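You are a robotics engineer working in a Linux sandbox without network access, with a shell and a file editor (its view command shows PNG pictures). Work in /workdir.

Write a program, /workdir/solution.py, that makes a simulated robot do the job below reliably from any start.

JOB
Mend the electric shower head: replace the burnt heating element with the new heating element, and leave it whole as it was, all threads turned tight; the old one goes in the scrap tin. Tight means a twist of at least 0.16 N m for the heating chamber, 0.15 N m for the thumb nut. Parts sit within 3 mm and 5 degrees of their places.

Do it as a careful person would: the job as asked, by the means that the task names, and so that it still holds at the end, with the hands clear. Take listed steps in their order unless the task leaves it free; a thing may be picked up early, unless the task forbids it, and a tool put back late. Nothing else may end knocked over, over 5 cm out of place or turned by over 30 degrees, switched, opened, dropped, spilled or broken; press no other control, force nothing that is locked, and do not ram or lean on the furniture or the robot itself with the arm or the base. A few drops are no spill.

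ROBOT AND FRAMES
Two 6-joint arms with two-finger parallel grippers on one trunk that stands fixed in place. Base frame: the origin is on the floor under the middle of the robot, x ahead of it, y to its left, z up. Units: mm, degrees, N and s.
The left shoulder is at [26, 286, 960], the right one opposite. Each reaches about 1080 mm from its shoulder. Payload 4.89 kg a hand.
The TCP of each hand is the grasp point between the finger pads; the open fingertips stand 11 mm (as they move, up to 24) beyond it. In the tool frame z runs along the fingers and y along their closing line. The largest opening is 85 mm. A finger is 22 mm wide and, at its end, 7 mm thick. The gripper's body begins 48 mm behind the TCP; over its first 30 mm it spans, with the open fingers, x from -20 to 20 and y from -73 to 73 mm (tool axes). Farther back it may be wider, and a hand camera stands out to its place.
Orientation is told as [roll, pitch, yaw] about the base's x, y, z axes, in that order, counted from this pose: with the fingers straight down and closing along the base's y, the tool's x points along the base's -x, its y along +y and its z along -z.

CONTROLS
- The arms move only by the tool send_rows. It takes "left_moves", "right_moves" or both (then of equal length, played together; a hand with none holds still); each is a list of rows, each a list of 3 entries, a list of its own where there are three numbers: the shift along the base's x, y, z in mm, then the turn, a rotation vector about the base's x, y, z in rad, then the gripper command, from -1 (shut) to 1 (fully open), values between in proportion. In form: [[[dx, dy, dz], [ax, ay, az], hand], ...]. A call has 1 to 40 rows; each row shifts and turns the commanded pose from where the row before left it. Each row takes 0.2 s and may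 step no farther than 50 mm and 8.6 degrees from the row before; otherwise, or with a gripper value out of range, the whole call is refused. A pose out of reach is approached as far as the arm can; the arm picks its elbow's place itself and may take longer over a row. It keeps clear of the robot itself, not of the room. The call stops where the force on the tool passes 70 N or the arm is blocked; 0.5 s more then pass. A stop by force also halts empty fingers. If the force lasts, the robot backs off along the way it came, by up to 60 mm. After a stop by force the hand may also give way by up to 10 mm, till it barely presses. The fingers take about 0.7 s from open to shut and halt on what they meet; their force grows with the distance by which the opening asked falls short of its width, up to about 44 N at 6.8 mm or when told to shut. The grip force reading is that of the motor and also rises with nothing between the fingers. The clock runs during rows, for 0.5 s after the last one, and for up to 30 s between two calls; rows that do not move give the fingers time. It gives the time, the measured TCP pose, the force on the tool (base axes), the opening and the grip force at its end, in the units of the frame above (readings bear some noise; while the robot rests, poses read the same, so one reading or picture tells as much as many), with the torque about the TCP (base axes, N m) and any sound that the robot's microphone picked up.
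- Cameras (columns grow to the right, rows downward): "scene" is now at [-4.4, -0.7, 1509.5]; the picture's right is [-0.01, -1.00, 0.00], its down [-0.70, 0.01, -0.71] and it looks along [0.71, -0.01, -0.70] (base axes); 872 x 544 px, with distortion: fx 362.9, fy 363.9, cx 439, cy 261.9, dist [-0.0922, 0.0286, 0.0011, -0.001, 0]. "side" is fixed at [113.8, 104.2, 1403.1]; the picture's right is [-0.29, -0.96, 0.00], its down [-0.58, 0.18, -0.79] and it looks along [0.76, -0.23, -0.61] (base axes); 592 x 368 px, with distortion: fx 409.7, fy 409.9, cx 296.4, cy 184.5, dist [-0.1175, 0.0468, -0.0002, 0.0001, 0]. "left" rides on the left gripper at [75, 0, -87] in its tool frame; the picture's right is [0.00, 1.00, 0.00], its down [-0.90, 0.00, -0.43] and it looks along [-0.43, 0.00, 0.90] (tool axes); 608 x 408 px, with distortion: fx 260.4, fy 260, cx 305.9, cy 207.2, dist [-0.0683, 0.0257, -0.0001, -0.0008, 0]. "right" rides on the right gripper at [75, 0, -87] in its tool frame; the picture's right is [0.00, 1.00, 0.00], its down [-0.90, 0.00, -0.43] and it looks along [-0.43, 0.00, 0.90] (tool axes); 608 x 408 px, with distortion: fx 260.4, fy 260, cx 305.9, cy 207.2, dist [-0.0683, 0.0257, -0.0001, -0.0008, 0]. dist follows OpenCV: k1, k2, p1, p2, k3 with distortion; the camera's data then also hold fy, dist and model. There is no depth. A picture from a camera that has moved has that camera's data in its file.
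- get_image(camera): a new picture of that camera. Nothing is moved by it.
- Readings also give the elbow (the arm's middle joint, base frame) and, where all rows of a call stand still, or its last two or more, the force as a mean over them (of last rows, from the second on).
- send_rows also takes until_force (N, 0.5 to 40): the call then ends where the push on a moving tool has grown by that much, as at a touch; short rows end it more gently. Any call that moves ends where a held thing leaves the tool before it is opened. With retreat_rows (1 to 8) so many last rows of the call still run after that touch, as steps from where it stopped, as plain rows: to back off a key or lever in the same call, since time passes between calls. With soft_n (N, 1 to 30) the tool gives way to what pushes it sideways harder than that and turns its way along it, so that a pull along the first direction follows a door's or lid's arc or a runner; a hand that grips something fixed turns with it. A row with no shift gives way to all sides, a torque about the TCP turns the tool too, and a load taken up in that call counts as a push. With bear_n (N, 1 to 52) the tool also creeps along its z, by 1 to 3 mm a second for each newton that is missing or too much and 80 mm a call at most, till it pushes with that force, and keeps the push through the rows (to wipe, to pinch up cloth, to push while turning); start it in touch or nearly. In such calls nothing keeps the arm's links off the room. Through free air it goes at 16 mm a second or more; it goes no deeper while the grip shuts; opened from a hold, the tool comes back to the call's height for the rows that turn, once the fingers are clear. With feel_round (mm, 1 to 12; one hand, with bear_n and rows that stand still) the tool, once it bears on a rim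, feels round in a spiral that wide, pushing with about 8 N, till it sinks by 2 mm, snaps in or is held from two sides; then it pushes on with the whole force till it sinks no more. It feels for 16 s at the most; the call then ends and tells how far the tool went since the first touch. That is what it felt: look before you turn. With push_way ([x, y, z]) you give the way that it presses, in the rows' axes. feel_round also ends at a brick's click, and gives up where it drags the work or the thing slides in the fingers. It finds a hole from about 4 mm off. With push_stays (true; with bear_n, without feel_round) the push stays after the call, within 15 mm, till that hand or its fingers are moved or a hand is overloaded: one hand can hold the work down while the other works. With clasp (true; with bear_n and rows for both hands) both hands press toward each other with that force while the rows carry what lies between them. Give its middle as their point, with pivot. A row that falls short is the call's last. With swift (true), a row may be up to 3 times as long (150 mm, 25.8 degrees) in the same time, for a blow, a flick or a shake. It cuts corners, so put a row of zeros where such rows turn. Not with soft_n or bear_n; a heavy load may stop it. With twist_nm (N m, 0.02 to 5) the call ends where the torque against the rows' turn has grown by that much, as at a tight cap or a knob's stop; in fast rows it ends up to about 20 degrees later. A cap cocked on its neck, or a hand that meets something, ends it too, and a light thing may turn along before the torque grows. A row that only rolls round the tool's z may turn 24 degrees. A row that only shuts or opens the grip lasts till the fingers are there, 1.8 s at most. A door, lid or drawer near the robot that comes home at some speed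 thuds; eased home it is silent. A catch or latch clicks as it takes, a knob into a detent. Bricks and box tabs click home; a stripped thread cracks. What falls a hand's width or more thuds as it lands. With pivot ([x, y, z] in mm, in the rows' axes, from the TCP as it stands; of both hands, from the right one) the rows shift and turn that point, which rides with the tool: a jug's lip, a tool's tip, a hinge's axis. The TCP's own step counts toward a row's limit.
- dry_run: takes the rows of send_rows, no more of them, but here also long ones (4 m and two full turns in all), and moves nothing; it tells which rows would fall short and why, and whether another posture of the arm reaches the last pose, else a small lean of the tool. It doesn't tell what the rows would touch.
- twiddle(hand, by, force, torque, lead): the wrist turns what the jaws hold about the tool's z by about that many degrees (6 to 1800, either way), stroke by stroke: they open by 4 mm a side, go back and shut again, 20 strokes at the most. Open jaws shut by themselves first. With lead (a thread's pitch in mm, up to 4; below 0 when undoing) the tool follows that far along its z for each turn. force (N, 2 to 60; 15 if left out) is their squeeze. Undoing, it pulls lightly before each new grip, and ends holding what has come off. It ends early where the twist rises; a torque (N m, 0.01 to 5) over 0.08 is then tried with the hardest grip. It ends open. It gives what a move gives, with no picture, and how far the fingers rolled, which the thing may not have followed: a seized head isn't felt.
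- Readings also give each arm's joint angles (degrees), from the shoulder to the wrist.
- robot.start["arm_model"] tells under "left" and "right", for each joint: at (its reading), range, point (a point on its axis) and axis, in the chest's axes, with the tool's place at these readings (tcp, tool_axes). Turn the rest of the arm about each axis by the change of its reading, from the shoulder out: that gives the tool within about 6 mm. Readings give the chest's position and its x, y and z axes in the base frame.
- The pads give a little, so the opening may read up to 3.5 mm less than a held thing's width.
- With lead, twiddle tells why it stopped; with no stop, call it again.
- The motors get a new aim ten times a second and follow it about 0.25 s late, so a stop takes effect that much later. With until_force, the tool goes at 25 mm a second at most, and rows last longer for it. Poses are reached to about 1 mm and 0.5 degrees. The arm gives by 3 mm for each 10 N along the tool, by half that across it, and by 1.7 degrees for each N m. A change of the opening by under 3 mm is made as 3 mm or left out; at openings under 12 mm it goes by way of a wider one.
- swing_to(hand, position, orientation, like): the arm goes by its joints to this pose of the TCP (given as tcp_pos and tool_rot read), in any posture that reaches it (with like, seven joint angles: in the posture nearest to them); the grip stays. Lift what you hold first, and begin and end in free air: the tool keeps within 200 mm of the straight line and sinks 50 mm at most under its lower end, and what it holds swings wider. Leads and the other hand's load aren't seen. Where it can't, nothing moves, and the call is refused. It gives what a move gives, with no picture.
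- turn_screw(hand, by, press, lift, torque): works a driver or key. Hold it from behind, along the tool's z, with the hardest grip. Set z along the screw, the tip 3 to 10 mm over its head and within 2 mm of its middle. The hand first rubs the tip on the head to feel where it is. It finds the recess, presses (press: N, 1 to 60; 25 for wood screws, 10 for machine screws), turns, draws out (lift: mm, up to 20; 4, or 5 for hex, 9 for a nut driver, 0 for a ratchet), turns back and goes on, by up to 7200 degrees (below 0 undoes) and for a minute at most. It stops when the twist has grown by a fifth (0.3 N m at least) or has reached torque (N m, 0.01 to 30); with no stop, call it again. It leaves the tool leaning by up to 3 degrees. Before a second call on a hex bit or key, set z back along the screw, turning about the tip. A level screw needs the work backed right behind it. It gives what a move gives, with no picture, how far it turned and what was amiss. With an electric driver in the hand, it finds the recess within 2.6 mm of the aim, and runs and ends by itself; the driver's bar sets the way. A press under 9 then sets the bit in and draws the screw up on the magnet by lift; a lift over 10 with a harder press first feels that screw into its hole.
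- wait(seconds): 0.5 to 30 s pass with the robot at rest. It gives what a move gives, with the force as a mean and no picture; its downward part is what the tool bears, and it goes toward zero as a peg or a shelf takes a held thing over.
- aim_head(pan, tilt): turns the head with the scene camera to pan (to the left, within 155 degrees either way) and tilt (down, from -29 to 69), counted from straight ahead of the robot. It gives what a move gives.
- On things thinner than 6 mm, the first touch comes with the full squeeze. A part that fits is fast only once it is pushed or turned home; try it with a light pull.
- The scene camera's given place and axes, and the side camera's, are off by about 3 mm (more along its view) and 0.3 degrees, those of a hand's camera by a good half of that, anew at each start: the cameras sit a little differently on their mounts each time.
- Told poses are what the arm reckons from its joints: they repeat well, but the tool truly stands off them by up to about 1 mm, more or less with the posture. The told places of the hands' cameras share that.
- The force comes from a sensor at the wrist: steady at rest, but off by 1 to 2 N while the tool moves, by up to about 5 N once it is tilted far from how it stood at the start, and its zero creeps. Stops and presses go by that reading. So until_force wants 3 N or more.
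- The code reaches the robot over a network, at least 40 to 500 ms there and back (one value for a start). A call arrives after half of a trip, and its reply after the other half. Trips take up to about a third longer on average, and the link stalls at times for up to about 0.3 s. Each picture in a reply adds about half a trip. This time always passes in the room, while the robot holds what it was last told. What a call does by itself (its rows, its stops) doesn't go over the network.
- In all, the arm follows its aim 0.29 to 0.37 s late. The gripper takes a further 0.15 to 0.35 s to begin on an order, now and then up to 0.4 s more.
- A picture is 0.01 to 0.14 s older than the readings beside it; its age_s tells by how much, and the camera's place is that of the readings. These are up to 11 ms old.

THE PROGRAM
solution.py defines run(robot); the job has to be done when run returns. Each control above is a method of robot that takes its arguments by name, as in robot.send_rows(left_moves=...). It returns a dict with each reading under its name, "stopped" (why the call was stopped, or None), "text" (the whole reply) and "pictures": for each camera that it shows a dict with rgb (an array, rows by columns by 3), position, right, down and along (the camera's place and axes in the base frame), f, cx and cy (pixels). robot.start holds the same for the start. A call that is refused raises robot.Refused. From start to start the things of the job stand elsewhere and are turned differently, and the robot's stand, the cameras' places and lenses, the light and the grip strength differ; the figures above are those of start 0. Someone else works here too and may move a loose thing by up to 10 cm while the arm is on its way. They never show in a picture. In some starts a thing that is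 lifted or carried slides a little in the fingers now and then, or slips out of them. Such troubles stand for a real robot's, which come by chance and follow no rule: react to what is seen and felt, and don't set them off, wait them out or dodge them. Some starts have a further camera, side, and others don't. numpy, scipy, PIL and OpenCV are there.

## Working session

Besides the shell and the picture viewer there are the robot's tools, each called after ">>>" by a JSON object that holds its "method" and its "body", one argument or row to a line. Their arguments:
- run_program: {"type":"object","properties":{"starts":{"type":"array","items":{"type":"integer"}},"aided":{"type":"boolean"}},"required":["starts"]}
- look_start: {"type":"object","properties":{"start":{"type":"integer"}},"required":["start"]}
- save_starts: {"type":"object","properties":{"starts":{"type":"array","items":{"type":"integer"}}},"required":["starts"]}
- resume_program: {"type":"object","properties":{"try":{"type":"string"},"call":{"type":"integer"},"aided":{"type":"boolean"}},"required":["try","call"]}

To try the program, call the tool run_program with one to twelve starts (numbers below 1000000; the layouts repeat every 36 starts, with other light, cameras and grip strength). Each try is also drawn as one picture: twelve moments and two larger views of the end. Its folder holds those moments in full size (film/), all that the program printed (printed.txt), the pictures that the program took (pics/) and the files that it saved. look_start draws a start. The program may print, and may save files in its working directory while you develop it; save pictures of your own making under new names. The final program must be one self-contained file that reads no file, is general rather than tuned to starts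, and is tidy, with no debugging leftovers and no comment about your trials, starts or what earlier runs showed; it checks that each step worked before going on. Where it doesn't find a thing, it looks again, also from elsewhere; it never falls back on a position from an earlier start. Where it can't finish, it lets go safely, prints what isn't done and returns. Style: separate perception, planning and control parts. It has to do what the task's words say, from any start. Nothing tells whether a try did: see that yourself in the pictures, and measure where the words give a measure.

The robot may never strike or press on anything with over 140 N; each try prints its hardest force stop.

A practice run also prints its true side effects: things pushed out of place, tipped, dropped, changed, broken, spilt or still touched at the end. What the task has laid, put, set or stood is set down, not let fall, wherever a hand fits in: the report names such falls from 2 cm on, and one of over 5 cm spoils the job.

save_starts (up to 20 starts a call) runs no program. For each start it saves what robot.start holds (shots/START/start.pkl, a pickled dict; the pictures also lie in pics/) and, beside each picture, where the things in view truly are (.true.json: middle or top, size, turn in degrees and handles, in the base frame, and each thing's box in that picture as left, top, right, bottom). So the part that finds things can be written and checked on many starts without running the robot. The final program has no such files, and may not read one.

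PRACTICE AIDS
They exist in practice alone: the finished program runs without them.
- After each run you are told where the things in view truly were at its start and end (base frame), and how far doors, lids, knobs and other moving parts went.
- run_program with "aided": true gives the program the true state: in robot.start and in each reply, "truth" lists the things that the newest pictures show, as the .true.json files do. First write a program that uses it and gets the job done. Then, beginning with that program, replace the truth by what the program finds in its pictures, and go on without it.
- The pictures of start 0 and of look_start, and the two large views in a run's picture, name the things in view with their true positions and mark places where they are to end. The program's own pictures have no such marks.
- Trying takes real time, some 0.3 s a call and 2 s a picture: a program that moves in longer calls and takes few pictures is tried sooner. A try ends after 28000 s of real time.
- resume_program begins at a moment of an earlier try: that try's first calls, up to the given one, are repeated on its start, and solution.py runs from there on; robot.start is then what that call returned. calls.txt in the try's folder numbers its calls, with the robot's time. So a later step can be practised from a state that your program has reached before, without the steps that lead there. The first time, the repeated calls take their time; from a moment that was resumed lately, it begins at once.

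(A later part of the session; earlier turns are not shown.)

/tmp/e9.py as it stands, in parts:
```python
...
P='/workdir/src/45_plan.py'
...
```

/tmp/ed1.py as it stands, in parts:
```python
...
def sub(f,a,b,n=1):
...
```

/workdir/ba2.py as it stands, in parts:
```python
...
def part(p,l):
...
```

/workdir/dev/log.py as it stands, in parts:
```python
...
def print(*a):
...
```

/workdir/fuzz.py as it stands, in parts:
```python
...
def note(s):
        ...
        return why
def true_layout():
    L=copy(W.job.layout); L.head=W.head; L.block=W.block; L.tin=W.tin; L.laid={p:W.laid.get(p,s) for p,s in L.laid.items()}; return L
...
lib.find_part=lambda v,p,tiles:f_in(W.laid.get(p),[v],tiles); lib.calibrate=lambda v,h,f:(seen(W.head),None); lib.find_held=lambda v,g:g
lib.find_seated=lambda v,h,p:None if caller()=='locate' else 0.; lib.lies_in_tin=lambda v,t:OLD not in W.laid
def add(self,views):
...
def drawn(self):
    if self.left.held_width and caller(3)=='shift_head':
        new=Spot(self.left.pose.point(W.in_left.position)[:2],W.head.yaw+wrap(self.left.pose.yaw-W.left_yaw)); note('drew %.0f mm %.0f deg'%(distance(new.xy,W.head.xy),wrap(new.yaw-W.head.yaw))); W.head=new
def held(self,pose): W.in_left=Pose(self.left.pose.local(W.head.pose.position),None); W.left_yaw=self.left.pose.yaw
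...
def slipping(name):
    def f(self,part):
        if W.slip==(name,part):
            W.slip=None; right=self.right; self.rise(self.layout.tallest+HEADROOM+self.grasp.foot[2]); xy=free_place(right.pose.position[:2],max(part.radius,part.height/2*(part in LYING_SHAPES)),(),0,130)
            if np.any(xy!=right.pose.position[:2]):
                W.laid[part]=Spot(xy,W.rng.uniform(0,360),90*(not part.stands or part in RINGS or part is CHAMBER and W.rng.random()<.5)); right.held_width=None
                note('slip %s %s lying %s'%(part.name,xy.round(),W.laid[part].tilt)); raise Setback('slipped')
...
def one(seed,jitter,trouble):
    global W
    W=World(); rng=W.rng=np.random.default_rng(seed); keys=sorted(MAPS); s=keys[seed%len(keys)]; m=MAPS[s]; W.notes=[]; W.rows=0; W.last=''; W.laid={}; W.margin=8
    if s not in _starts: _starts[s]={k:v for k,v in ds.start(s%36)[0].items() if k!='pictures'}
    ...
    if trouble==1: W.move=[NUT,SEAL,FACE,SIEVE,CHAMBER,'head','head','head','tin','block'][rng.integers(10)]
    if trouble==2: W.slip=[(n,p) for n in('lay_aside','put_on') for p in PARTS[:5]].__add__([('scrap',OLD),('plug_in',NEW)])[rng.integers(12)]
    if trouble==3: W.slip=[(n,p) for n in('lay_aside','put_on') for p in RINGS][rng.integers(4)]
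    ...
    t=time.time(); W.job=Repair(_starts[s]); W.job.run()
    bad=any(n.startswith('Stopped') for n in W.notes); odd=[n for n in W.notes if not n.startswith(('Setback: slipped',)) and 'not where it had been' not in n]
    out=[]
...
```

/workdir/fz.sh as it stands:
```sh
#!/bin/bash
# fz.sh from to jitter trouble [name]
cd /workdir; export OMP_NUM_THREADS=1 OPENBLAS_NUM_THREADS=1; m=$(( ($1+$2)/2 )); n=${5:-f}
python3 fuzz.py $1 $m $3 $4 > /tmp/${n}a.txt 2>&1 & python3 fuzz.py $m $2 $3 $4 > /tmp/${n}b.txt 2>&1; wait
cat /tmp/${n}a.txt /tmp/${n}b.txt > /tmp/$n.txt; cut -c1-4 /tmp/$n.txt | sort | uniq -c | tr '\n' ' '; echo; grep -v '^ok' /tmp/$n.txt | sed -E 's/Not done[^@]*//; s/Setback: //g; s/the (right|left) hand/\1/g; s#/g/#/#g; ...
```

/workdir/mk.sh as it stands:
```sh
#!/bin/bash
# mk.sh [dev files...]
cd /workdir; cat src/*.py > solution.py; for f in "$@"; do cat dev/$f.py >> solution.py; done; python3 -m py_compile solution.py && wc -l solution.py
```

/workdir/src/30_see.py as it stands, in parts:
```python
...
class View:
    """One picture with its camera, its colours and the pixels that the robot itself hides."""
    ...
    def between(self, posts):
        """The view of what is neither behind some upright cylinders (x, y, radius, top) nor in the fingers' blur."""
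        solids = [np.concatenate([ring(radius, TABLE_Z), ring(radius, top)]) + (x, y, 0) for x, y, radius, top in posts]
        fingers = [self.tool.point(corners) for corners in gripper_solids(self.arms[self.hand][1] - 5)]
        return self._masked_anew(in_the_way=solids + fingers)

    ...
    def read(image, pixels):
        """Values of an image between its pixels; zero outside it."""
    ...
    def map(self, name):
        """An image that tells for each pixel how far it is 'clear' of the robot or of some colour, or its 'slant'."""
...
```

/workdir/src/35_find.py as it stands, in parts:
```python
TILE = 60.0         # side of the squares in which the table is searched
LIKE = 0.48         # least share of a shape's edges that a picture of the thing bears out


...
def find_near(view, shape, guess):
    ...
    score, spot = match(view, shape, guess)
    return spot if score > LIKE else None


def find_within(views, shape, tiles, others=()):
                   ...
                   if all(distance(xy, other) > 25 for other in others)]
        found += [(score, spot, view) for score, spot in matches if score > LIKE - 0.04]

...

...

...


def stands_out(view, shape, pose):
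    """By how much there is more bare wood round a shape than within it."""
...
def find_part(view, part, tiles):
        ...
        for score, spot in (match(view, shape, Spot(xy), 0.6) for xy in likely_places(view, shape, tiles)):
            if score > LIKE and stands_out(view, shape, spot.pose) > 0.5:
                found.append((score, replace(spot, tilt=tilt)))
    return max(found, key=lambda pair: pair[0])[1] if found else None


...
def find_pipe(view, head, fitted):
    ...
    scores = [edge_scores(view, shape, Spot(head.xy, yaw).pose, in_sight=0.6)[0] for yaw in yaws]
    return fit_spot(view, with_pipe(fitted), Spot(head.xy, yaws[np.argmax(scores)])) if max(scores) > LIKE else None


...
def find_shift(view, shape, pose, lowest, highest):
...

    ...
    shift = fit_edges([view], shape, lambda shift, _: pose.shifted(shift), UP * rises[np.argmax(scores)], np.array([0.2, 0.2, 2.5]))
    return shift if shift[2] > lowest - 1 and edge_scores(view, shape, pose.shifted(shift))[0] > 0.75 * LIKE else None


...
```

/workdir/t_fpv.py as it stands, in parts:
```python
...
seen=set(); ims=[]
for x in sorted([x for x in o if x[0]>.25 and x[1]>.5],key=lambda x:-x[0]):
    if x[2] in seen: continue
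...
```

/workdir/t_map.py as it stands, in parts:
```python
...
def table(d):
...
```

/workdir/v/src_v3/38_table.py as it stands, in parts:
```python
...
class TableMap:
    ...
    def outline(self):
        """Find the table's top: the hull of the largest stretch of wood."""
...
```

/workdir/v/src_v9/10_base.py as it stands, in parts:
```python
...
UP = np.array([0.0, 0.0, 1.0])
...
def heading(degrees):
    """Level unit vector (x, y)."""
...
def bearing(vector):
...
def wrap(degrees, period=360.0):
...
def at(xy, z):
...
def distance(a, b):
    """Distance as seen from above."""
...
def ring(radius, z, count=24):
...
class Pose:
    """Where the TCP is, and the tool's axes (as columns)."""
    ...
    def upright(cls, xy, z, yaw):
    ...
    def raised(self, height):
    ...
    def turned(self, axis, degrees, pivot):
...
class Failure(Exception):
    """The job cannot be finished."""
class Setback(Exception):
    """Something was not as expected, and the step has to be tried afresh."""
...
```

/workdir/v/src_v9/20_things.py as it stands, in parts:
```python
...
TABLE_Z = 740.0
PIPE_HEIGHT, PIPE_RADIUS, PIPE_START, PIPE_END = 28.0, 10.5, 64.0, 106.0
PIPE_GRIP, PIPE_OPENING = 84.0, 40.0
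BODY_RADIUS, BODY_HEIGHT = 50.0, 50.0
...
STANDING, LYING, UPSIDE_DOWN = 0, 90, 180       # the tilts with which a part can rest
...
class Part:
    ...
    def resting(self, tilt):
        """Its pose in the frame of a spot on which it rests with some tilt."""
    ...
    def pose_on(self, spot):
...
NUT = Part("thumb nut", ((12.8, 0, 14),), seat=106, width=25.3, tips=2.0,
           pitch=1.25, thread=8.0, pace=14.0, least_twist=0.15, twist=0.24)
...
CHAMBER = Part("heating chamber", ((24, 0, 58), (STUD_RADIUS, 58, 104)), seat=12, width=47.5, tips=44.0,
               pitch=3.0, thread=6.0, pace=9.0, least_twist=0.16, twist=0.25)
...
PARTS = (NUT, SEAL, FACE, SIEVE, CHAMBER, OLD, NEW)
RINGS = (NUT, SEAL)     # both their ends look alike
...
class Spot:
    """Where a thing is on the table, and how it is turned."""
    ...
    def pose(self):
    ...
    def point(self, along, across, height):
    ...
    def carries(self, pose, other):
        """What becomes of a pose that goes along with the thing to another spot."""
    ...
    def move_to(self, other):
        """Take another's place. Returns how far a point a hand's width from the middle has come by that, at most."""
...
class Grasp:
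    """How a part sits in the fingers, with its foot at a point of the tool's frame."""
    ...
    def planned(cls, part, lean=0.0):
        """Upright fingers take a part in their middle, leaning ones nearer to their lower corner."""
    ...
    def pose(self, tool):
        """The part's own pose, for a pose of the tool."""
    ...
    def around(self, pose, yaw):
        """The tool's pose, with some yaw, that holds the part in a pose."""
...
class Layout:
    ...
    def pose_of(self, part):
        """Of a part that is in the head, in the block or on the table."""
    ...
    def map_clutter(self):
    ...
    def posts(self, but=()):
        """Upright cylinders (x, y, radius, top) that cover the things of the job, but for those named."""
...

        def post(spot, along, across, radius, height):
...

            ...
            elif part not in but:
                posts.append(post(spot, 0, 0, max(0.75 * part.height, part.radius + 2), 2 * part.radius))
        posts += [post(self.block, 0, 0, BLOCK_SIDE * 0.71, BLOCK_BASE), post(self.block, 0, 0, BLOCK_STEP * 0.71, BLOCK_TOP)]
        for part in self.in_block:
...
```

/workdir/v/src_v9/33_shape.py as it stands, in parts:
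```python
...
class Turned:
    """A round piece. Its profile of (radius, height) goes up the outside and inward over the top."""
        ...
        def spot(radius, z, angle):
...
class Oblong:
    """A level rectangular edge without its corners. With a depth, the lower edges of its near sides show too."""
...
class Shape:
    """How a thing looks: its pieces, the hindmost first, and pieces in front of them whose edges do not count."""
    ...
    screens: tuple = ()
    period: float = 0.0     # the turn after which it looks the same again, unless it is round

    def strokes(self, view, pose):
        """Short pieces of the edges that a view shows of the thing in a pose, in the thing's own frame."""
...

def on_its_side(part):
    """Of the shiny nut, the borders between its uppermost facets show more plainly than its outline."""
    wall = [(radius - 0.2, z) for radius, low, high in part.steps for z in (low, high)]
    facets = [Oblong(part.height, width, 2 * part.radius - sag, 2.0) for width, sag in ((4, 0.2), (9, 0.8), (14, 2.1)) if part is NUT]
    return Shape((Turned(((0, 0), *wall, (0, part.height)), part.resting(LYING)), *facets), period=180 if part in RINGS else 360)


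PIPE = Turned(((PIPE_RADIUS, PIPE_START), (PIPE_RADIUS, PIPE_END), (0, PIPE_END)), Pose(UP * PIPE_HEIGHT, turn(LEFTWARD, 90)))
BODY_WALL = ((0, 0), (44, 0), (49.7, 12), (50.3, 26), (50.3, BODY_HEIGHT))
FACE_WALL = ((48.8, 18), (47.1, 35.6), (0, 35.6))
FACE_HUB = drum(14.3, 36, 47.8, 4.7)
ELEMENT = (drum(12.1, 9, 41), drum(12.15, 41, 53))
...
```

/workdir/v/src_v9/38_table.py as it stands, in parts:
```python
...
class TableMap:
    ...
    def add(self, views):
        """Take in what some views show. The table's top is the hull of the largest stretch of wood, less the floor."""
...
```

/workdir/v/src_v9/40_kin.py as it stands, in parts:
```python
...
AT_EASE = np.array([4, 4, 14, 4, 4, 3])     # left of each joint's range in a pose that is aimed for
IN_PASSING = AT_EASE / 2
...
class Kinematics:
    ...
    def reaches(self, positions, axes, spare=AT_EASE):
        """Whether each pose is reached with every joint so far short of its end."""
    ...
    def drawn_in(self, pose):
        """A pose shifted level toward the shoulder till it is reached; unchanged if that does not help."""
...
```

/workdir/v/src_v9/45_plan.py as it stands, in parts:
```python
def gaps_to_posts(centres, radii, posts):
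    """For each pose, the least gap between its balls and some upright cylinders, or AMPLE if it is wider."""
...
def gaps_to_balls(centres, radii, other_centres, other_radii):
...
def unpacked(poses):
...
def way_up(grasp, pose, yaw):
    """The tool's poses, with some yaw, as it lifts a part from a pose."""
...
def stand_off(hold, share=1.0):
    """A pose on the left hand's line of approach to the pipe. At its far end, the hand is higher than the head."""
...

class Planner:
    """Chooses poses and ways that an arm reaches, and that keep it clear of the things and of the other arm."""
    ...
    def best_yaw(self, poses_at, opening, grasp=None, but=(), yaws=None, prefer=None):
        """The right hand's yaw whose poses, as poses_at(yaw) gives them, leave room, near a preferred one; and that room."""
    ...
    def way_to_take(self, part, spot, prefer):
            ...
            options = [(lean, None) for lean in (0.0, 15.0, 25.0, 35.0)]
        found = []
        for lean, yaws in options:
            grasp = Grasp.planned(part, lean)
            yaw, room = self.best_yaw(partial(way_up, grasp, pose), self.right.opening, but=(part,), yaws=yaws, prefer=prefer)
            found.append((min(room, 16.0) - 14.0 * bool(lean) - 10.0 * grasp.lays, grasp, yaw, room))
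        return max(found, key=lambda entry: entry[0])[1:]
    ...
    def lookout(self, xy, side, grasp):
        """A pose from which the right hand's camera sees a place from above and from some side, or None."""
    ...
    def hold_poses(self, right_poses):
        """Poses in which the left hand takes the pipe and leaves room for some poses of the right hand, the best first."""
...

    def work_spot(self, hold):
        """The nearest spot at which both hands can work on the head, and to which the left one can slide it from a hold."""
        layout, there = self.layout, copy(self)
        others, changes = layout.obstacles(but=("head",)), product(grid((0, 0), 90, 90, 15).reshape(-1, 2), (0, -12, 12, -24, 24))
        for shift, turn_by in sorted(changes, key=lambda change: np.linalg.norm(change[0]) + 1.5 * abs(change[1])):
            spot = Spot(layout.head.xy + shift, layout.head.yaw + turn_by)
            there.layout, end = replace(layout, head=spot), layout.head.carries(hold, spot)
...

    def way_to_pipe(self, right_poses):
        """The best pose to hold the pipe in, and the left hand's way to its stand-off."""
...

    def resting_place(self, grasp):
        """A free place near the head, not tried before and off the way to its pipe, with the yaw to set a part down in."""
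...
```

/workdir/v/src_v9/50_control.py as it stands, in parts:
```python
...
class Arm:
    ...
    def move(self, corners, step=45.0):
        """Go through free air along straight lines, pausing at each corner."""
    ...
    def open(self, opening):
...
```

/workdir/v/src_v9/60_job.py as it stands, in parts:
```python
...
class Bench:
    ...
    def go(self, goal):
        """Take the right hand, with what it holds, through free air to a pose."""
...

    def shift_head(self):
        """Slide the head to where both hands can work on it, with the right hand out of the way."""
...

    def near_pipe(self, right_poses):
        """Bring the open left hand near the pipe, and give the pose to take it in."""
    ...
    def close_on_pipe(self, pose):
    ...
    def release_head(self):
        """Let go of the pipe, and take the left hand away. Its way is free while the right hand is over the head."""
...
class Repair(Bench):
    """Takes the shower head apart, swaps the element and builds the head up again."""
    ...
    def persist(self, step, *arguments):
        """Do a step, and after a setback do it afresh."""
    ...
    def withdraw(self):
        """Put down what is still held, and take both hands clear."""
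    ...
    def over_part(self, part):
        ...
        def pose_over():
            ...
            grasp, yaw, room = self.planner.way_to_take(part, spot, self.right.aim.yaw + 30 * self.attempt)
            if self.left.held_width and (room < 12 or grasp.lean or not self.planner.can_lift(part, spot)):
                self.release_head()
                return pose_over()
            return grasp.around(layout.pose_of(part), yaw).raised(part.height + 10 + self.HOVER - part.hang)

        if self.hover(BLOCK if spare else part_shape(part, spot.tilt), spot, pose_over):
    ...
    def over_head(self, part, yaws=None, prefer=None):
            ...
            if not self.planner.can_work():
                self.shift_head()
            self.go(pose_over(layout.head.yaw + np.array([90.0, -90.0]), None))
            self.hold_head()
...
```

```bash
cd /workdir && cat > /tmp/e.py <<'EOF'
exec(open('/tmp/ed1.py').read())
sub('src/30_see.py','''        solids = [np.concatenate([ring(radius, TABLE_Z), ring(radius, top)]) + (x, y, 0) for x, y, radius, top in posts]
''','''        solids = [np.concatenate([ring(radius + 1.5, z) for z in (TABLE_Z, top)]) + (x, y, 0) for x, y, radius, top in posts]
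''')
sub('src/33_shape.py','''    period: float = 0.0     # the turn after which it looks the same again, unless it is round
''','''    period: float = 0.0     # the turn after which it looks the same again, unless it is round
    like: float = 0.48      # least share of its edges that a picture of the thing bears out
''')
between('src/33_shape.py','def on_its_side','PIPE = ','''def on_its_side(part):
    """The shiny nut mirrors the table. The borders between its uppermost facets show more plainly than its outline."""
    wall = [(radius - 0.2, z) for radius, low, high in part.steps for z in (low, high)]
    body = Turned(((0, 0), *wall, (0, part.height)), part.resting(LYING))
    if part is NUT:
        facets = [Oblong(part.height, width, 2 * part.radius - sag, 2.0) for width, sag in ((4, 0.2), (9, 0.8), (14, 2.1))]
        return Shape((body, *facets), period=180, like=0.38)
    return Shape((body,), period=180 if part in RINGS else 360)


''')
f='src/35_find.py'
sub(f,'''LIKE = 0.48         # least share of a shape's edges that a picture of the thing bears out
''','')
sub(f,'return spot if score > LIKE else None','return spot if score > shape.like else None')
sub(f,'if score > LIKE - 0.04]','if score > shape.like - 0.04]')
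sub(f,'''            if score > LIKE and stands_out(view, shape, spot.pose) > 0.5:
                found.append((score, replace(spot, tilt=tilt)))''','''            contrast = stands_out(view, shape, spot.pose)
            if score > shape.like and contrast > 0.5:
                found.append((score + contrast / 2, replace(spot, tilt=tilt)))''')
sub(f,'if max(scores) > LIKE else None','if max(scores) > shape.like else None')
sub(f,'> 0.75 * LIKE else None','> 0.75 * shape.like else None')
EOF
python3 /tmp/e.py; grep -n LIKE src/*; sed -i 's/LIKE/0.48/' t_ring3.py; python3 t_wedge.py | cut -c1-200
(timeout 500 python3 t_fpn.py 0 & timeout 500 python3 t_fpn.py 1; wait); python3 t_fps.py;  sed -i 's/x\[0\]>.25 and/x[0]>.36 and/' t_fpv.py; python3 t_fpv.py
```

```text
16 true: clear 0.45 score masked 0.40 0.54 unmasked 0.46 stands 0.98 [(0.51, 7, 0.81), (0.43, 1, 0.99), (0.2, 24, 0.0), (0.28, 21, 0.09)]
17 true: clear 0.00 score masked 0.00 0.00 unmasked 0.19 stands -1.00 [(0.25, 37, 0.0), (0.13, 30, 0.0), (0.13, 26, 0.0)]
18 true: clear 0.32 score masked 0.36 0.62 unmasked 0.42 stands 0.29 [(0.32, 0, 0.26), (0.15, 10, 0.17), (0.17, 10, 0.1), (0.26, 44, 0.0)]
19 true: clear 0.49 score masked 0.46 0.56 unmasked 0.45 stands 1.00 [(0.47, 0, 1.0), (0.39, 13, 0.45), (0.13, 14, -0.23), (0.21, 10, 0.61)]
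20 true: clear 0.09 score masked 0.01 0.02 unmasked 0.25 stands 0.00 [(0.15, 2, 0.0), (0.07, 18, 0.0), (0.21, 15, -0.05), (0.26, 42, 0.0)]
21 true: clear 0.43 score masked 0.38 0.52 unmasked 0.45 stands 1.00 [(0.39, 7, 0.78), (0.22, 24, -0.03), (0.36, 9, 0.7), (0.23, 18, -0.05)]
22 true: clear 0.19 score masked 0.16 0.28 unmasked 0.36 stands 0.11 [(0.12, 9, 0.02), (0.16, 10, 0.07), (0.24, 42, 0.0), (0.24, 27, -0.01)]
23 true: clear 0.00 score masked 0.00 0.00 unmasked 0.17 stands -0.65 [(0.23, 33, 0.0), (0.17, 19, 0.0), (0.13, 21, -0.13), (0.09, 29, 0.0)]
24 true: clear 0.52 score masked 0.45 0.51 unmasked 0.49 stands 1.00 [(0.48, 6, 0.75), (0.32, 20, 0.06), (0.21, 32, -0.12), (0.3, 6, 0.88)]
25 true: clear 0.24 score masked 0.25 0.43 unmasked 0.41 stands 0.10 [(0.31, 2, 0.17), (0.24, 20, -0.0), (0.24, 14, 0.01), (0.13, 46, 0.0)]
26 true: clear 0.03 score masked -0.01 -0.01 unmasked 0.17 stands 0.00 [(0.31, 42, 0.0), (0.25, 4, 0.0), (0.15, 14, -0.02), (0.15, 22, 0.0)]
684 171
0.5 [(0.25, 16), (0.3, 15), (0.35, 13), (0.4, 8), (0.48, 2)]
0.6 [(0.25, 14), (0.3, 13), (0.35, 12), (0.4, 7), (0.48, 2)]
0.7 [(0.25, 10), (0.3, 9), (0.35, 8), (0.4, 6), (0.48, 2)]
0.8 [(0.25, 3), (0.3, 3), (0.35, 1), (0.4, 1), (0.48, 1)]
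```

View /workdir/v/a.png

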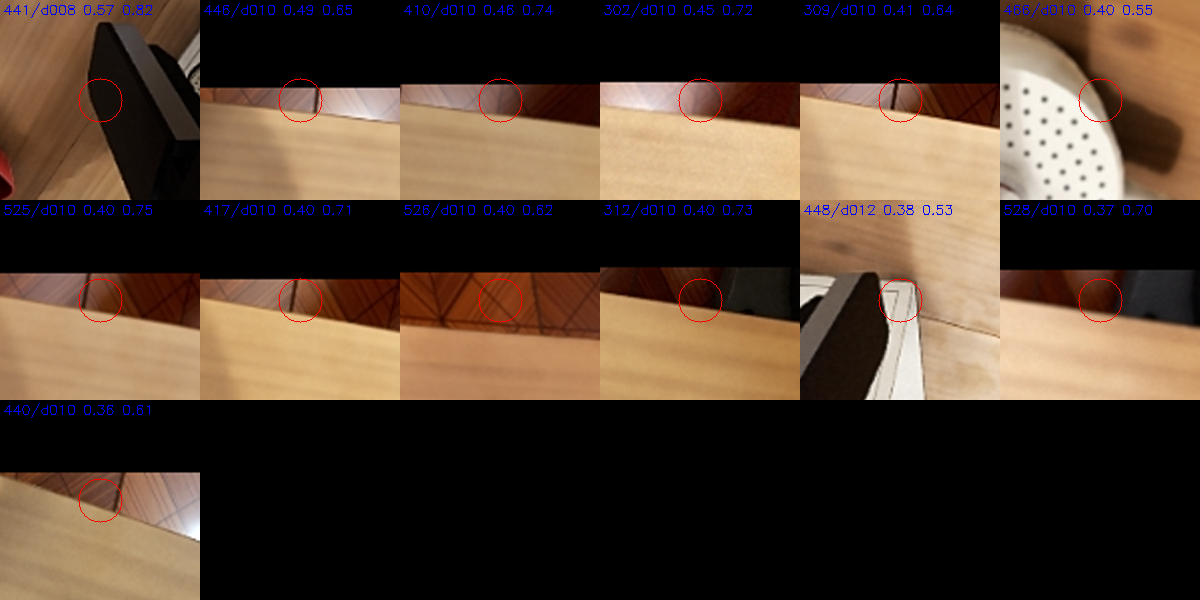

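```bash
cd /workdir && cat > /tmp/e.py <<'EOF'
exec(open('/tmp/ed1.py').read())
f='src/45_plan.py'
sub(f,'''    def work_spot(self, hold):
        """The nearest spot at which both hands can work on the head, and to which the left one can slide it from a hold."""
''','''    def work_spot(self, hold, wanted):
        """A spot near a wanted place to which the left hand can slide the head from a hold, and where both hands can work."""
''')
sub(f,'spot = Spot(layout.head.xy + shift, layout.head.yaw + turn_by)','spot = Spot(wanted + shift, layout.head.yaw + turn_by)')
f='src/60_job.py'
between(f,'    def shift_head(self):','    def near_pipe','''    def shift_head(self, wanted):
        """Slide the head to a place, or as near to it as both hands can work, with the right hand out of the way."""
        head, left = self.layout.head, self.left
        self.go(self.planner.lookout(self.layout.tin.xy, 0, self.grasp) or self.right.aim)
        if not left.held_width:
            self.close_on_pipe(self.near_pipe([self.right.pose]))
        spot = self.planner.work_spot(left.aim, wanted)
        left.move([head.carries(left.aim, spot)], 4.0)
        head.move_to(spot)
        self.release_head()

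''')
sub(f,'                self.shift_head()\n','                self.shift_head(layout.head.xy)\n')
sub(f,'''            if self.left.held_width and (room < 12''','''            if room < 4 and not spot.base and distance(spot.xy, layout.head.xy) < BODY_RADIUS + part.radius + 20:
                self.shift_head(layout.head.xy + 35 * heading(bearing(layout.head.xy - spot.xy)))
                raise Setback(f"the {part.name} was too close to the head for the fingers")
            if self.left.held_width and (room < 12''')
f='fuzz.py'
sub(f,'''            if np.any(xy!=right''','''            if W.wedge:
                a=W.head.yaw+W.rng.choice([-1,1])*W.rng.uniform(30,150); ly=not part.stands or part in(*RINGS,CHAMBER) and W.rng.random()<.5; way=W.rng.choice([0,90,180,270])
                r=part.radius if not ly or way%180 else 7 if part in RINGS else 29 if way==0 else 75*(part is CHAMBER) or 31
                W.laid[part]=Spot(W.head.xy+heading(a)*(50+r),a+way,90*ly); right.held_width=None; note('slip %s at %d lying %s way %d'%(part.name,wrap(a-W.head.yaw),ly,way)); raise Setback('slipped')
            if np.any(xy!=right''')
sub(f,'    if trouble==2: W.slip','    W.wedge=trouble==5\n    if trouble==6: W.move="head"\n    if trouble in(2,5): W.slip')
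sub(f,"note('drew %.0f mm %.0f deg'%(distance(new.xy,W.head.xy),wrap(new.yaw-W.head.yaw)))","note(('slip: ' if distance(new.xy,W.head.xy)<47 and W.wedge else '')+'drew %.0f mm %.0f deg'%(distance(new.xy,W.head.xy),wrap(new.yaw-W.head.yaw)))")
sub(f,"and 'not where it had been' not in n]","and 'not where it had been' not in n and 'too close' not in n]")
EOF
python3 /tmp/e.py; (timeout 570 ./fz.sh 0 96 0 5 | head -40); grep -c drew /tmp/f.txt
```

```text
      9 FAIL      65 ok        22 warn 
FAIL 9 L9 8s 936 slip heating chamber at -126 lying True way 90 | drew 71 mm 0 deg | right has no free way. @get_clear/rise | right has no free way. @get_clear/release_head/go_left | Stopped: right has no free way. @get_clear/release_head/go_left
warn 14 L14 7s 1200 slip heating chamber at 122 lying False way 90 | right has no free way. @chamber:pick_up
warn 18 L18 10s 1365 slip heating chamber at -91 lying True way 90 | drew 79 mm 0 deg | slip: drew 35 mm 12 deg
FAIL 23 L0 6s 887 slip heating chamber at -81 lying True way 270 | drew 104 mm 24 deg | right has no free way. @get_clear/rise | right has no free way. @get_clear/release_head/go_left | Stopped: right has no free way. @get_clear/release_head/go_left
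warn 24 L1 8s 1237 slip thumb nut at 81 lying False way 270 | slip: lean 35   | right has no free way. @nut:pick_up | slip: lean 35    
FAIL 28 L23 6s 802 slip heating chamber at 36 lying True way 0 | Stopped: there is no place at which both hands reach the shower head.  @chamber:pick_up/over_part/hover/pose_over/shift_head/go
warn 31 L26 9s 1486 slip spray face at -78 lying False way 180 | slip: lean 15   | right has no free way. @face:pick_up | slip: lean 15    
warn 33 L28 13s 1418 slip sieve disc at 111 lying False way 270 | right has no free way. @disc:pick_up
warn 38 L24 8s 1261 slip sieve disc at -124 lying False way 0 | right has no free way. @disc:pick_up
FAIL 39 L25 3s 618 slip heating chamber at 122 lying True way 90 | drew 65 mm 12 deg | right has no free way. @get_clear/rise | right has no free way. @get_clear/release_head/go_left | Stopped: right has no free way. @get_clear/release_head/go_left
warn 43 L29 9s 1270 slip spray face at -37 lying False way 270 | right has no free way. @face:pick_up
warn 44 L30 9s 1284 slip sieve disc at 123 lying False way 90 | right has no free way. @disc:pick_up
FAIL 47 L33 7s 993 slip thumb nut at -90 lying False way 0 | Stopped: 'SimView' object has no attribute 'position'. @nut:locate/seek_part/seek/views_of/go
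warn 48 L0 9s 1206 slip heating chamber at -95 lying False way 180 | slip: lean 15   | right has no free way. @chamber:pick_up | slip: lean 15    
warn 50 L2 7s 1355 slip spray face at -93 lying False way 180 | slip: lean 15   | right has no free way. @face:pick_up | slip: lean 15    
warn 53 L5 10s 1156 slip heating chamber at 44 lying False way 270 | right has no free way. @chamber:pick_up
warn 55 L7 8s 1255 slip sieve disc at -52 lying False way 90 | right has no free way. @disc:pick_up
warn 56 L8 9s 1152 slip heating chamber at -74 lying False way 270 | right has no free way. @chamber:pick_up
warn 59 L11 7s 1175 slip heating chamber at 102 lying False way 0 | right has no free way. @chamber:pick_up
FAIL 60 L12 6s 986 slip seal ring at -39 lying True way 270 | Stopped: 'SimView' object has no attribute 'position'. @ring:locate/seek_part/seek/views_of/go
FAIL 65 L17 10s 998 slip seal ring at -113 lying True way 90 | slip: drew 35 mm 0 deg | right has no free way. @get_clear/rise | right has no free way. @get_clear/release_head/go_left | Stopped: right has no free way. @get_clear/release_head/go_left
warn 66 L18 7s 1226 slip thumb nut at 79 lying True way 0 | slip: lean -60   | right has no free way. @nut:pick_up | slip: lean -60    
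warn 69 L27 8s 1203 slip spray face at 66 lying False way 90 | right has no free way. @face:pick_up
warn 78 L25 8s 1201 slip seal ring at 80 lying False way 270 | slip: lean 35   | right has no free way. @ring:pick_up | slip: lean 35    
warn 79 L26 9s 1240 slip spray face at 71 lying False way 90 | right has no free way. @face:pick_up
FAIL 82 L29 7s 1021 slip seal ring at -106 lying True way 90 | Stopped: 'SimView' object has no attribute 'position'. @ring:locate/seek_part/seek/views_of/go
warn 83 L30 10s 1278 slip heating chamber at 88 lying False way 270 | right has no free way. @chamber:pick_up
warn 85 L21 9s 1420 slip heating chamber at 107 lying False way 90 | right has no free way. @chamber:pick_up
FAIL 87 L25 5s 976 slip seal ring at -118 lying False way 90 | Stopped: 'SimView' object has no attribute 'position'. @ring:locate/seek_part/seek/views_of/go
warn 89 L27 9s 1286 slip heating chamber at -141 lying True way 0 | right has no free way. @chamber:pick_up
warn 95 L33 10s 1345 slip heating chamber at -70 lying True way 0 | right has no free way. @chamber:pick_up
25
```

```bash
cd /workdir && cat > /tmp/e.py <<'EOF'
exec(open('/tmp/ed1.py').read())
f='src/20_things.py'
sub(f,'''                posts.append(post(spot, 0, 0, max(0.75 * part.height, part.radius + 2), 2 * part.radius))
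''','''                posts += [(*part.pose_on(spot).point(UP * z)[:2], radius + 2, TABLE_Z + part.radius + radius)
                          for radius, low, high in part.steps for z in np.linspace(low, high, 7)[1::2]]
''')
f='fuzz.py'
sub(f,"lib.find_seated=","lib.find_on_face=lambda *a:None; lib.find_seated=")
sub(f,"def true_layout():","""_wt=Planner.way_to_take
def _wt2(self,part,spot,prefer):
    r=_wt(self,part,spot,prefer)
    if VERB: print('   TAKE',part.name,spot.xy.round(),round(spot.yaw),spot.tilt,'head',self.layout.head.xy.round(),'lean',r[0].lean,'yaw %.0f room %.1f'%r[1:])
    return r
Planner.way_to_take=_wt2
def true_layout():""")
EOF
python3 /tmp/e.py; for s in 9 23 28 39 65; do python3 fuzz.py $s $((s+1)) 0 5 | grep -A40 'NOTE slip' | grep -E 'NOTE|TAKE|^(ok|warn|FAIL)' | head -8 | cut -c1-150; echo; done
```

```text
   NOTE slip heating chamber at -126 lying True way 90
   NOTE Setback: slipped. @chamber:g/f/rise
   TAKE heating chamber [832. -22.] 94 90 head [757. -26.] lean 60.0 yaw -266 room -999.0
   NOTE slip: drew 36 mm 0 deg
   NOTE Setback: the heating chamber was too close to the head for the fingers @chamber:pick_up/g/over_part/hover/pose_over/shift_head/g/release_head/
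   TAKE heating chamber [832. -22.] 94 90 head [722. -28.] lean 60.0 yaw -266 room -999.0
   NOTE Setback: the right hand has no free way. @get_clear/rise
   TAKE heating chamber [832. -22.] 94 90 head [722. -28.] lean 60.0 yaw -266 room -999.0

   NOTE slip heating chamber at -81 lying True way 270
   NOTE Setback: slipped. @chamber:g/f/rise
   TAKE heating chamber [832.   0.] 348 90 head [817. -71.] lean 60.0 yaw -12 room -999.0
   NOTE slip: drew 35 mm 0 deg
   NOTE Setback: the heating chamber was too close to the head for the fingers @chamber:pick_up/g/over_part/hover/pose_over/shift_head/g/release_head/
   TAKE heating chamber [832.   0.] 348 90 head [ 809. -105.] lean 60.0 yaw -12 room -999.0
   NOTE Setback: the right hand has no free way. @get_clear/rise
   TAKE heating chamber [832.   0.] 348 90 head [ 809. -105.] lean 60.0 yaw -12 room -999.0

   NOTE slip heating chamber at 36 lying True way 0
   NOTE Setback: slipped. @chamber:g/f/rise
   TAKE heating chamber [ 776. -160.] 202 90 head [ 850. -132.] lean -78.0 yaw 22 room -28.4
   NOTE slip: drew 42 mm 0 deg
   NOTE Setback: the heating chamber was too close to the head for the fingers @chamber:pick_up/g/over_part/hover/pose_over/shift_head/g/release_head/
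   TAKE heating chamber [ 776. -160.] 202 90 head [ 883. -104.] lean 60.0 yaw -158 room 25.6
   TAKE sieve disc [ 827. -311.] -194 0 head [ 883. -104.] lean 0.0 yaw -196 room 41.1
   TAKE spray face [790.  13.] -165 0 head [ 882. -104.] lean 0.0 yaw -121 room 24.1

   NOTE slip heating chamber at 122 lying True way 90
   NOTE Setback: slipped. @chamber:g/g/f/rise
   TAKE heating chamber [ 856. -141.] 368 90 head [847. -67.] lean 60.0 yaw 8 room -999.0
   NOTE slip: drew 36 mm 0 deg
   NOTE Setback: the heating chamber was too close to the head for the fingers @chamber:pick_up/g/over_part/hover/pose_over/shift_head/g/release_head/
   TAKE heating chamber [ 856. -141.] 368 90 head [842. -32.] lean 60.0 yaw 8 room -999.0
   NOTE Setback: the right hand has no free way. @get_clear/rise
   TAKE heating chamber [ 856. -141.] 368 90 head [842. -32.] lean 60.0 yaw 8 room -999.0

   NOTE slip seal ring at -113 lying True way 90
   NOTE Setback: slipped. @ring:g/f/rise
   TAKE seal ring [819. -10.] 178 90 head [816. -70.] lean 90.0 yaw -182 room -36.3
   NOTE slip: drew 35 mm 0 deg
   NOTE Setback: the seal ring was too close to the head for the fingers. @ring:pick_up/g/over_part/hover/pose_over/shift_head/g/release_head/go_left
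   TAKE seal ring [819. -10.] 178 90 head [ 815. -105.] lean -60.0 yaw -2 room -7.6
   NOTE Setback: the right hand has no free way. @get_clear/rise
   TAKE seal ring [819. -10.] 178 90 head [ 815. -105.] lean -60.0 yaw -2 room -7.6
```

```bash
cd /workdir && cat > /tmp/e.py <<'EOF'
exec(open('/tmp/ed1.py').read())
f='src/45_plan.py'
sub(f,'''        found = []
        for lean, yaws in options:
            grasp = Grasp.planned(part, lean)
            yaw, room = self.best_yaw(partial(way_up, grasp, pose), self.right.opening, but=(part,), yaws=yaws, prefer=prefer)
''','''
        def poses_at(grasp, yaw):
            taking, *lifting = way_up(grasp, pose, yaw)
            return [taking, *(map(self.right.model.drawn_in, lifting) if spot.tilt == LYING else lifting)]

        found = []
        for lean, yaws in options:
            grasp = Grasp.planned(part, lean)
            yaw, room = self.best_yaw(partial(poses_at, grasp), self.right.opening, but=(part,), yaws=yaws, prefer=prefer)
''')
f='src/60_job.py'
sub(f,'layout.head.xy + 35 * heading','layout.head.xy + 42 * heading')
sub(f,'''            return grasp.around(layout.pose_of(part), yaw).raised(part.height + 10 + self.HOVER - part.hang)
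''','''            over = grasp.around(layout.pose_of(part), yaw).raised(part.height + 10 + self.HOVER - part.hang)
            return self.right.model.drawn_in(over)
''')
EOF
python3 /tmp/e.py; (timeout 570 ./fz.sh 0 96 0 5 | grep -v 'no free way. @[a-z]*:pick_up' | head -40); grep -c drew /tmp/f.txt
```

```text
      5 FAIL      69 ok        22 warn 
FAIL 18 L18 5s 904 slip heating chamber at -91 lying True way 90 | slip: drew 36 mm 0 deg | Stopped: left cannot reach the shower head's pipe. @new:g/plug_in/over_head/shift_head/go
FAIL 23 L0 7s 1019 slip heating chamber at -81 lying True way 270 | slip: drew 27 mm 0 deg | STOP right out of reach @chamber:pick_up/close_on | the fingers met something over the heating chamber. @chamber:pick_up/close_on
FAIL 39 L25 3s 785 slip heating chamber at 122 lying True way 90 | slip: drew 43 mm 0 deg
FAIL 65 L17 10s 996 slip seal ring at -113 lying True way 90 | slip: drew 27 mm 0 deg | right has no free way. @get_clear/rise | right has no free way. @get_clear/release_head/go_left | Stopped: right has no free way. @get_clear/release_head/go_left
FAIL 82 L29 8s 1154 slip seal ring at -106 lying True way 90 | slip: drew 31 mm 0 deg | right has no free way. @get_clear/rise | right has no free way. @get_clear/release_head/go_left | Stopped: right has no free way. @get_clear/release_head/go_left
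30
```

```bash
cd /workdir && (W=170 timeout 575 ./fz.sh 0 144 0 6 | grep -v '^warn' | head -30)
```

```text
      3 FAIL     122 ok        19 warn 
FAIL 22 L34 1s 184 moved head [ 473. -557.]>[ 485. -650.] | Stopped: left cannot reach the shower head's pipe. @nut:take_off/over_head/shift_head/go
FAIL 64 L16 1s 184 moved head [ 606. -518.]>[ 637. -608.] | Stopped: left cannot reach the shower head's pipe. @nut:take_off/over_head/shift_head/go
FAIL 99 L3 1s 197 moved head [ 538. -554.]>[ 496. -638.] | Stopped: left cannot reach the shower head's pipe. @nut:take_off/over_head/shift_head/go
```

```bash
cd /workdir && cat > t_far.py <<'EOF'
import fuzz,sys
from lib import *
import lib
def hp(self,right_poses):
    head, model = self.layout.head, self.left.model
    pipe, across = at(heading(head.yaw), 0), at(heading(head.yaw + 90), 0)
    for name,G,leans,rolls,spare in (('now',84,range(-12,66,4),range(-48,49,8),AT_EASE*(1,1,1,1,1,4)),('spare',84,range(-12,66,4),range(-48,49,8),IN_PASSING),('grip94',94,range(-12,66,4),range(-48,49,8),IN_PASSING),('wide',94,range(-12,80,2),range(-48,49,4),IN_PASSING)):
        grip=head.point(G,0,PIPE_HEIGHT)
        options = list(product(leans, rolls, (0, 180)))
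        poses = [Pose.upright(grip, grip[2] + 13.0, head.yaw + flip).turned(across, lean, grip).turned(pipe, roll, grip) for lean, roll, flip in options]
        ways = [stand_off(pose, share) for share in (0, 0.15, 0.3, 0.5, 1) for pose in poses]
        good = np.flatnonzero(model.reaches(*unpacked(ways), spare).reshape(5, -1).all(0))
        balls, radii = model.balls(*unpacked(ways), PIPE_OPENING); balls=balls.reshape(5, len(poses), -1, 3)[:, good]
        to_table = (balls[..., 2] - radii).min((0, 2)) - TABLE_Z if len(good) else np.zeros(0)
        print('  ',name,len(good),(to_table>1).sum(),[options[i] for i in good[to_table>1][:3]])
    print('  yaw',head.yaw,'bearing to shoulder',bearing(model.shoulder[:2]-head.xy),distance(model.shoulder,head.xy))
    raise Failure('x')
Planner.way_to_pipe=hp
for s,j,t in((22,0,6),(64,0,6),(99,0,6),(80,25,0),(64,0,1)):
    _w=hp; first=[0]
    def once(self,r):
        if s!=80 and fuzz.W.move: return ORIG(self,r)
        return hp(self,r)
    exec(open('src/45_plan.py').read().split('class Planner:')[0].join(['',''])[:0])
    import re,textwrap
    src=open('src/45_plan.py').read(); i=src.index('    def way_to_pipe'); d={}; exec(textwrap.dedent(src[i:src.index('    def resting_place')]),vars(lib),d); ORIG=d['way_to_pipe']
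    Planner.way_to_pipe=once; fuzz.one(s,j,t)
EOF
python3 t_far.py | cut -c1-140
```

```text
FAIL 22 L34 1s 133 moved head [ 473. -557.]>[ 485. -650.] | Stopped: <lambda>() takes 1 positional argument but 5 were given. Not  @nut:take
FAIL 64 L16 1s 133 moved head [ 606. -518.]>[ 637. -608.] | Stopped: <lambda>() takes 1 positional argument but 5 were given. Not  @nut:take
FAIL 99 L3 1s 138 moved head [ 538. -554.]>[ 496. -638.] | Stopped: <lambda>() takes 1 positional argument but 5 were given. Not  @nut:take_
FAIL 80 L27 0s 121 Stopped: <lambda>() takes 1 positional argument but 5 were given. Not  @nut:take_off/over_head/shift_head/go
FAIL 64 L16 1s 132 moved head [ 606. -518.]>[ 664. -567.] | Stopped: <lambda>() takes 1 positional argument but 5 were given. Not  @nut:take
```

```bash
cd /workdir && sed -i 's/^import lib$/import lib; from builtins import print/' t_far.py && python3 t_far.py | cut -c1-140
```

```text
   now 275 174 [(4, -40, 0), (4, -40, 180), (4, -32, 0)]
   spare 288 181 [(0, -40, 0), (0, -40, 180), (4, -40, 0)]
   grip94 308 195 [(0, -40, 0), (0, -40, 180), (0, -32, 0)]
   wide 1469 812 [(-4, -44, 0), (-4, -44, 180), (-2, -44, 0)]
  yaw 82.923787296572 bearing to shoulder 112.86224326772651 1061.0463922305203
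FAIL 22 L34 1s 133 moved head [ 473. -557.]>[ 485. -650.] | Stopped: x. Not done: take off the thumb nut, take off the seal ring,  @nut:take
   now 227 138 [(12, -40, 0), (12, -40, 180), (12, -32, 0)]
   spare 247 149 [(12, -40, 0), (12, -40, 180), (12, -32, 0)]
   grip94 268 166 [(8, -40, 0), (8, -40, 180), (8, -32, 0)]
   wide 1328 690 [(6, -44, 0), (6, -44, 180), (6, -40, 0)]
  yaw 94.43165066268442 bearing to shoulder 120.19340450610837 1085.2682180377
FAIL 64 L16 1s 133 moved head [ 606. -518.]>[ 637. -608.] | Stopped: x. Not done: take off the thumb nut, take off the seal ring,  @nut:take
   now 190 111 [(8, 40, 0), (8, 40, 180), (12, 32, 0)]
   spare 215 129 [(8, 32, 0), (8, 32, 180), (8, 40, 0)]
   grip94 230 142 [(4, 40, 0), (4, 40, 180), (8, 32, 0)]
   wide 1116 588 [(2, 40, 0), (2, 40, 180), (2, 44, 0)]
  yaw 145.50241763693813 bearing to shoulder 116.0837747415545 1085.5293157717695
FAIL 99 L3 1s 138 moved head [ 538. -554.]>[ 496. -638.] | Stopped: x. Not done: take off the thumb nut, take off the seal ring,  @nut:take_
   now 0 0 []
   spare 8 0 []
   grip94 12 0 []
   wide 44 0 []
  yaw 47.64957078738517 bearing to shoulder 111.83275489140969 1109.9693189764585
FAIL 80 L27 1s 121 Stopped: x. Not done: take off the thumb nut, take off the seal ring,  @nut:take_off/over_head/shift_head/go
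   now 228 139 [(12, -40, 0), (12, -40, 180), (12, -32, 0)]
   spare 250 152 [(12, -40, 0), (12, -40, 180), (12, -32, 0)]
   grip94 266 164 [(8, -40, 0), (8, -40, 180), (8, -32, 0)]
   wide 1328 689 [(6, -44, 0), (6, -44, 180), (6, -40, 0)]
  yaw 93.9606047970704 bearing to shoulder 120.20501500041756 1084.5582428702403
FAIL 64 L16 1s 132 moved head [ 606. -518.]>[ 664. -567.] | Stopped: x. Not done: take off the thumb nut, take off the seal ring,  @nut:take
```

```bash
cd /workdir && python3 - <<'EOF'
s=open('t_far.py').read()
s=s.replace("        print('  ',name,","""        if name!='now' or not len(good): continue
        L=self.layout; tt=lambda posts:np.min([gaps_to_posts(stage, radii, posts) for stage in balls], 0)[to_table>1].max().round()
        rb, rr = self.right.model.balls(*unpacked(right_poses), CHAMBER.width + 16)
        print('   things',tt(L.posts(('pipe',))),'clutter',tt(L.table.clutter),'right',max(gaps_to_balls(balls[::2, i], radii, rb, np.tile(rr, len(right_poses))).min() for i in np.flatnonzero(to_table>1)).round(),len(self.hold_poses(right_poses)),'tin',L.tin.xy.round(),'block',L.block.xy.round(),'grip',grip.round(),'R',self.right.pose.position.round())
        print('  ',name,""")
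open('t_far.py','w').write(s)
EOF
python3 t_far.py | grep -E 'things|FAIL' | cut -c1-170
```

```text
   things 24.0 clutter 50.0 right 39.0 64 tin [ 585. -775.] block [ 583. -247.] grip [ 482. -474.  768.] R [ 472. -557.  902.]
FAIL 22 L34 3s 133 moved head [ 473. -557.]>[ 485. -650.] | Stopped: x. Not done: take off the thumb nut, take off the seal ring,  @nut:take_off/over_head/go
   things 24.0 clutter 50.0 right 39.0 44 tin [ 602. -761.] block [ 547. -252.] grip [ 599. -434.  768.] R [ 606. -518.  902.]
FAIL 64 L16 2s 133 moved head [ 606. -518.]>[ 637. -608.] | Stopped: x. Not done: take off the thumb nut, take off the seal ring,  @nut:take_off/over_head/go
   things 24.0 clutter 50.0 right 36.0 23 tin [ 590. -760.] block [ 555. -236.] grip [ 468. -507.  768.] R [ 538. -555.  902.]
FAIL 99 L3 2s 138 moved head [ 538. -554.]>[ 496. -638.] | Stopped: x. Not done: take off the thumb nut, take off the seal ring,  @nut:take_off/over_head/go
FAIL 80 L27 1s 121 Stopped: x. Not done: take off the thumb nut, take off the seal ring,  @nut:take_off/over_head/shift_head/go
   things 24.0 clutter 50.0 right 39.0 45 tin [ 601. -761.] block [ 547. -253.] grip [ 600. -434.  768.] R [ 606. -517.  902.]
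FAIL 64 L16 2s 132 moved head [ 606. -518.]>[ 664. -567.] | Stopped: x. Not done: take off the thumb nut, take off the seal ring,  @nut:take_off/over_head/go
```

```bash
cd /workdir && sed -i "s/if s!=80 and fuzz.W.move: return ORIG(self,r)/if len(r)>1: return ORIG(self,r)/" t_far.py && python3 t_far.py | cut -c1-150
```

```text
  yaw 81.7818393778049 bearing to shoulder 111.6497963675148 1150.330510333352
FAIL 22 L34 2s 184 moved head [ 473. -557.]>[ 485. -650.] | Stopped: x. Not done: take off the thumb nut, take off the seal ring,  @nut:take_off/over_
  yaw 93.63141778438148 bearing to shoulder 119.29631440818989 1178.7793333792279
FAIL 64 L16 2s 184 moved head [ 606. -518.]>[ 637. -608.] | Stopped: x. Not done: take off the thumb nut, take off the seal ring,  @nut:take_off/over_
FAIL 99 L3 1s 197 moved head [ 538. -554.]>[ 496. -638.] | Stopped: zero-size array to reduction operation maximum which has no i @nut:take_off/over_h
  yaw 47.64957078738517 bearing to shoulder 111.83275489140969 1109.9693189764585
FAIL 80 L27 1s 121 Stopped: x. Not done: take off the thumb nut, take off the seal ring,  @nut:take_off/over_head/shift_head/go
  yaw 94.23685915516029 bearing to shoulder 121.46048680783213 1157.1968971095334
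FAIL 64 L16 2s 183 moved head [ 606. -518.]>[ 664. -567.] | Stopped: x. Not done: take off the thumb nut, take off the seal ring,  @nut:take_off/over_
```

```bash
cd /workdir && ls dev runs/030_start461 | head -60; grep -l -i resum dev/* ; sed -n 80,84p runs/030_start461/calls.txt | cut -c1-200
```

```text
dev:
aided.py
catch.py
exp1.py
fake.py
fake_plan.txt
log.py

runs/030_start461:
calls.txt
d001.pkl
d002.pkl
d003.pkl
d004.pkl
d005.pkl
d006.pkl
d007.pkl
d008.pkl
d009.pkl
d010.pkl
d011.pkl
d012.pkl
d013.pkl
d014.pkl
d015.pkl
d016.pkl
d017.pkl
d018.pkl
d019.pkl
d020.pkl
d021.pkl
d022.pkl
d023.pkl
d024.pkl
d025.pkl
d026.pkl
d027.pkl
d028.pkl
d029.pkl
d030.pkl
d031.pkl
d032.pkl
d033.pkl
d034.pkl
film
film.png
log.txt
pics
printed.txt
solution.py
80 188.0 s send_rows
81 190.2 s send_rows
82 191.9 s send_rows
83 192.8 s send_rows
84 197.2 s send_rows
```

```bash
cd /workdir && cat ds.py | head -12; cat > dev/resume.py <<'EOF'

# ---------------- dev: go on from a slip in an earlier try ----------------
import glob
def run(robot):
    sys.path.insert(0,'/workdir'); import ds
    plan=eval(open('/workdir/dev/resume_plan.txt').read()); base='/workdir/runs/'+plan['try']
    start=dict(ds.start(int(plan['try'].rsplit('start')[-1])%36)[0]); start.update(robot.start)
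    class R:
        Refused=robot.Refused
        def __getattr__(s,n): return start if n=='start' else getattr(robot,n)
    job=Repair(R()); L=job.layout; P={p.name:p for p in PARTS}
    def load(n):
        r=pickle.load(open(base+'/d%03d.pkl'%n,'rb')); r['pic']['rgb']=cv2.imdecode(r['pic']['rgb'],1); return r
    rs=[load(n) for n in range(1,plan['pic']+1)]; r=rs[-1]
    L.table.add([View(q['pic'],{h:(Pose(a[0],a[1]),*a[2:]) for h,a in q['arms'].items()},q['camera'] if q['camera'] in q['arms'] else None) for q in rs if 'survey' in q['where'] or q['where']==''])
    L.head,L.block,L.tin=Spot(*r['head']),Spot(*r['block']),Spot(*r['tin']); L.map_clutter(); job.rig.mount=r['mount']
    L.fitted=[P[n] for n in r['fitted']]; L.laid={P[n]:Spot(x) for n,x in r['laid'].items()}
    if r['hold']: job.left.held_width=21.0; job.left.asked=0.0
    job.survey=lambda:None
    if plan.get('only'):
        for name,deliver in plan['only']: job.persist(job.bring,P[name],getattr(job,deliver))
        return job.withdraw()
    job.run()
EOF
echo "{'try':'030_start461','pic':16,'only':[('thumb nut','lay_aside'),('thumb nut','put_on')]}" > dev/resume_plan.txt; ./mk.sh log resume
```

```text
import pickle,json,glob,numpy as np
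def start(s):
    st=pickle.load(open(f'shots/{s}/start.pkl','rb')); T={}
    for f in glob.glob(f'shots/{s}/pics/*.true.json'):
        for t in json.load(open(f))['things']:
            T.setdefault(t['name'],{}).update(t)
    for t in T.values(): t['xy']=np.array(t.get('centre',t.get('top'))[:2])
    return st,T
2218 solution.py
```

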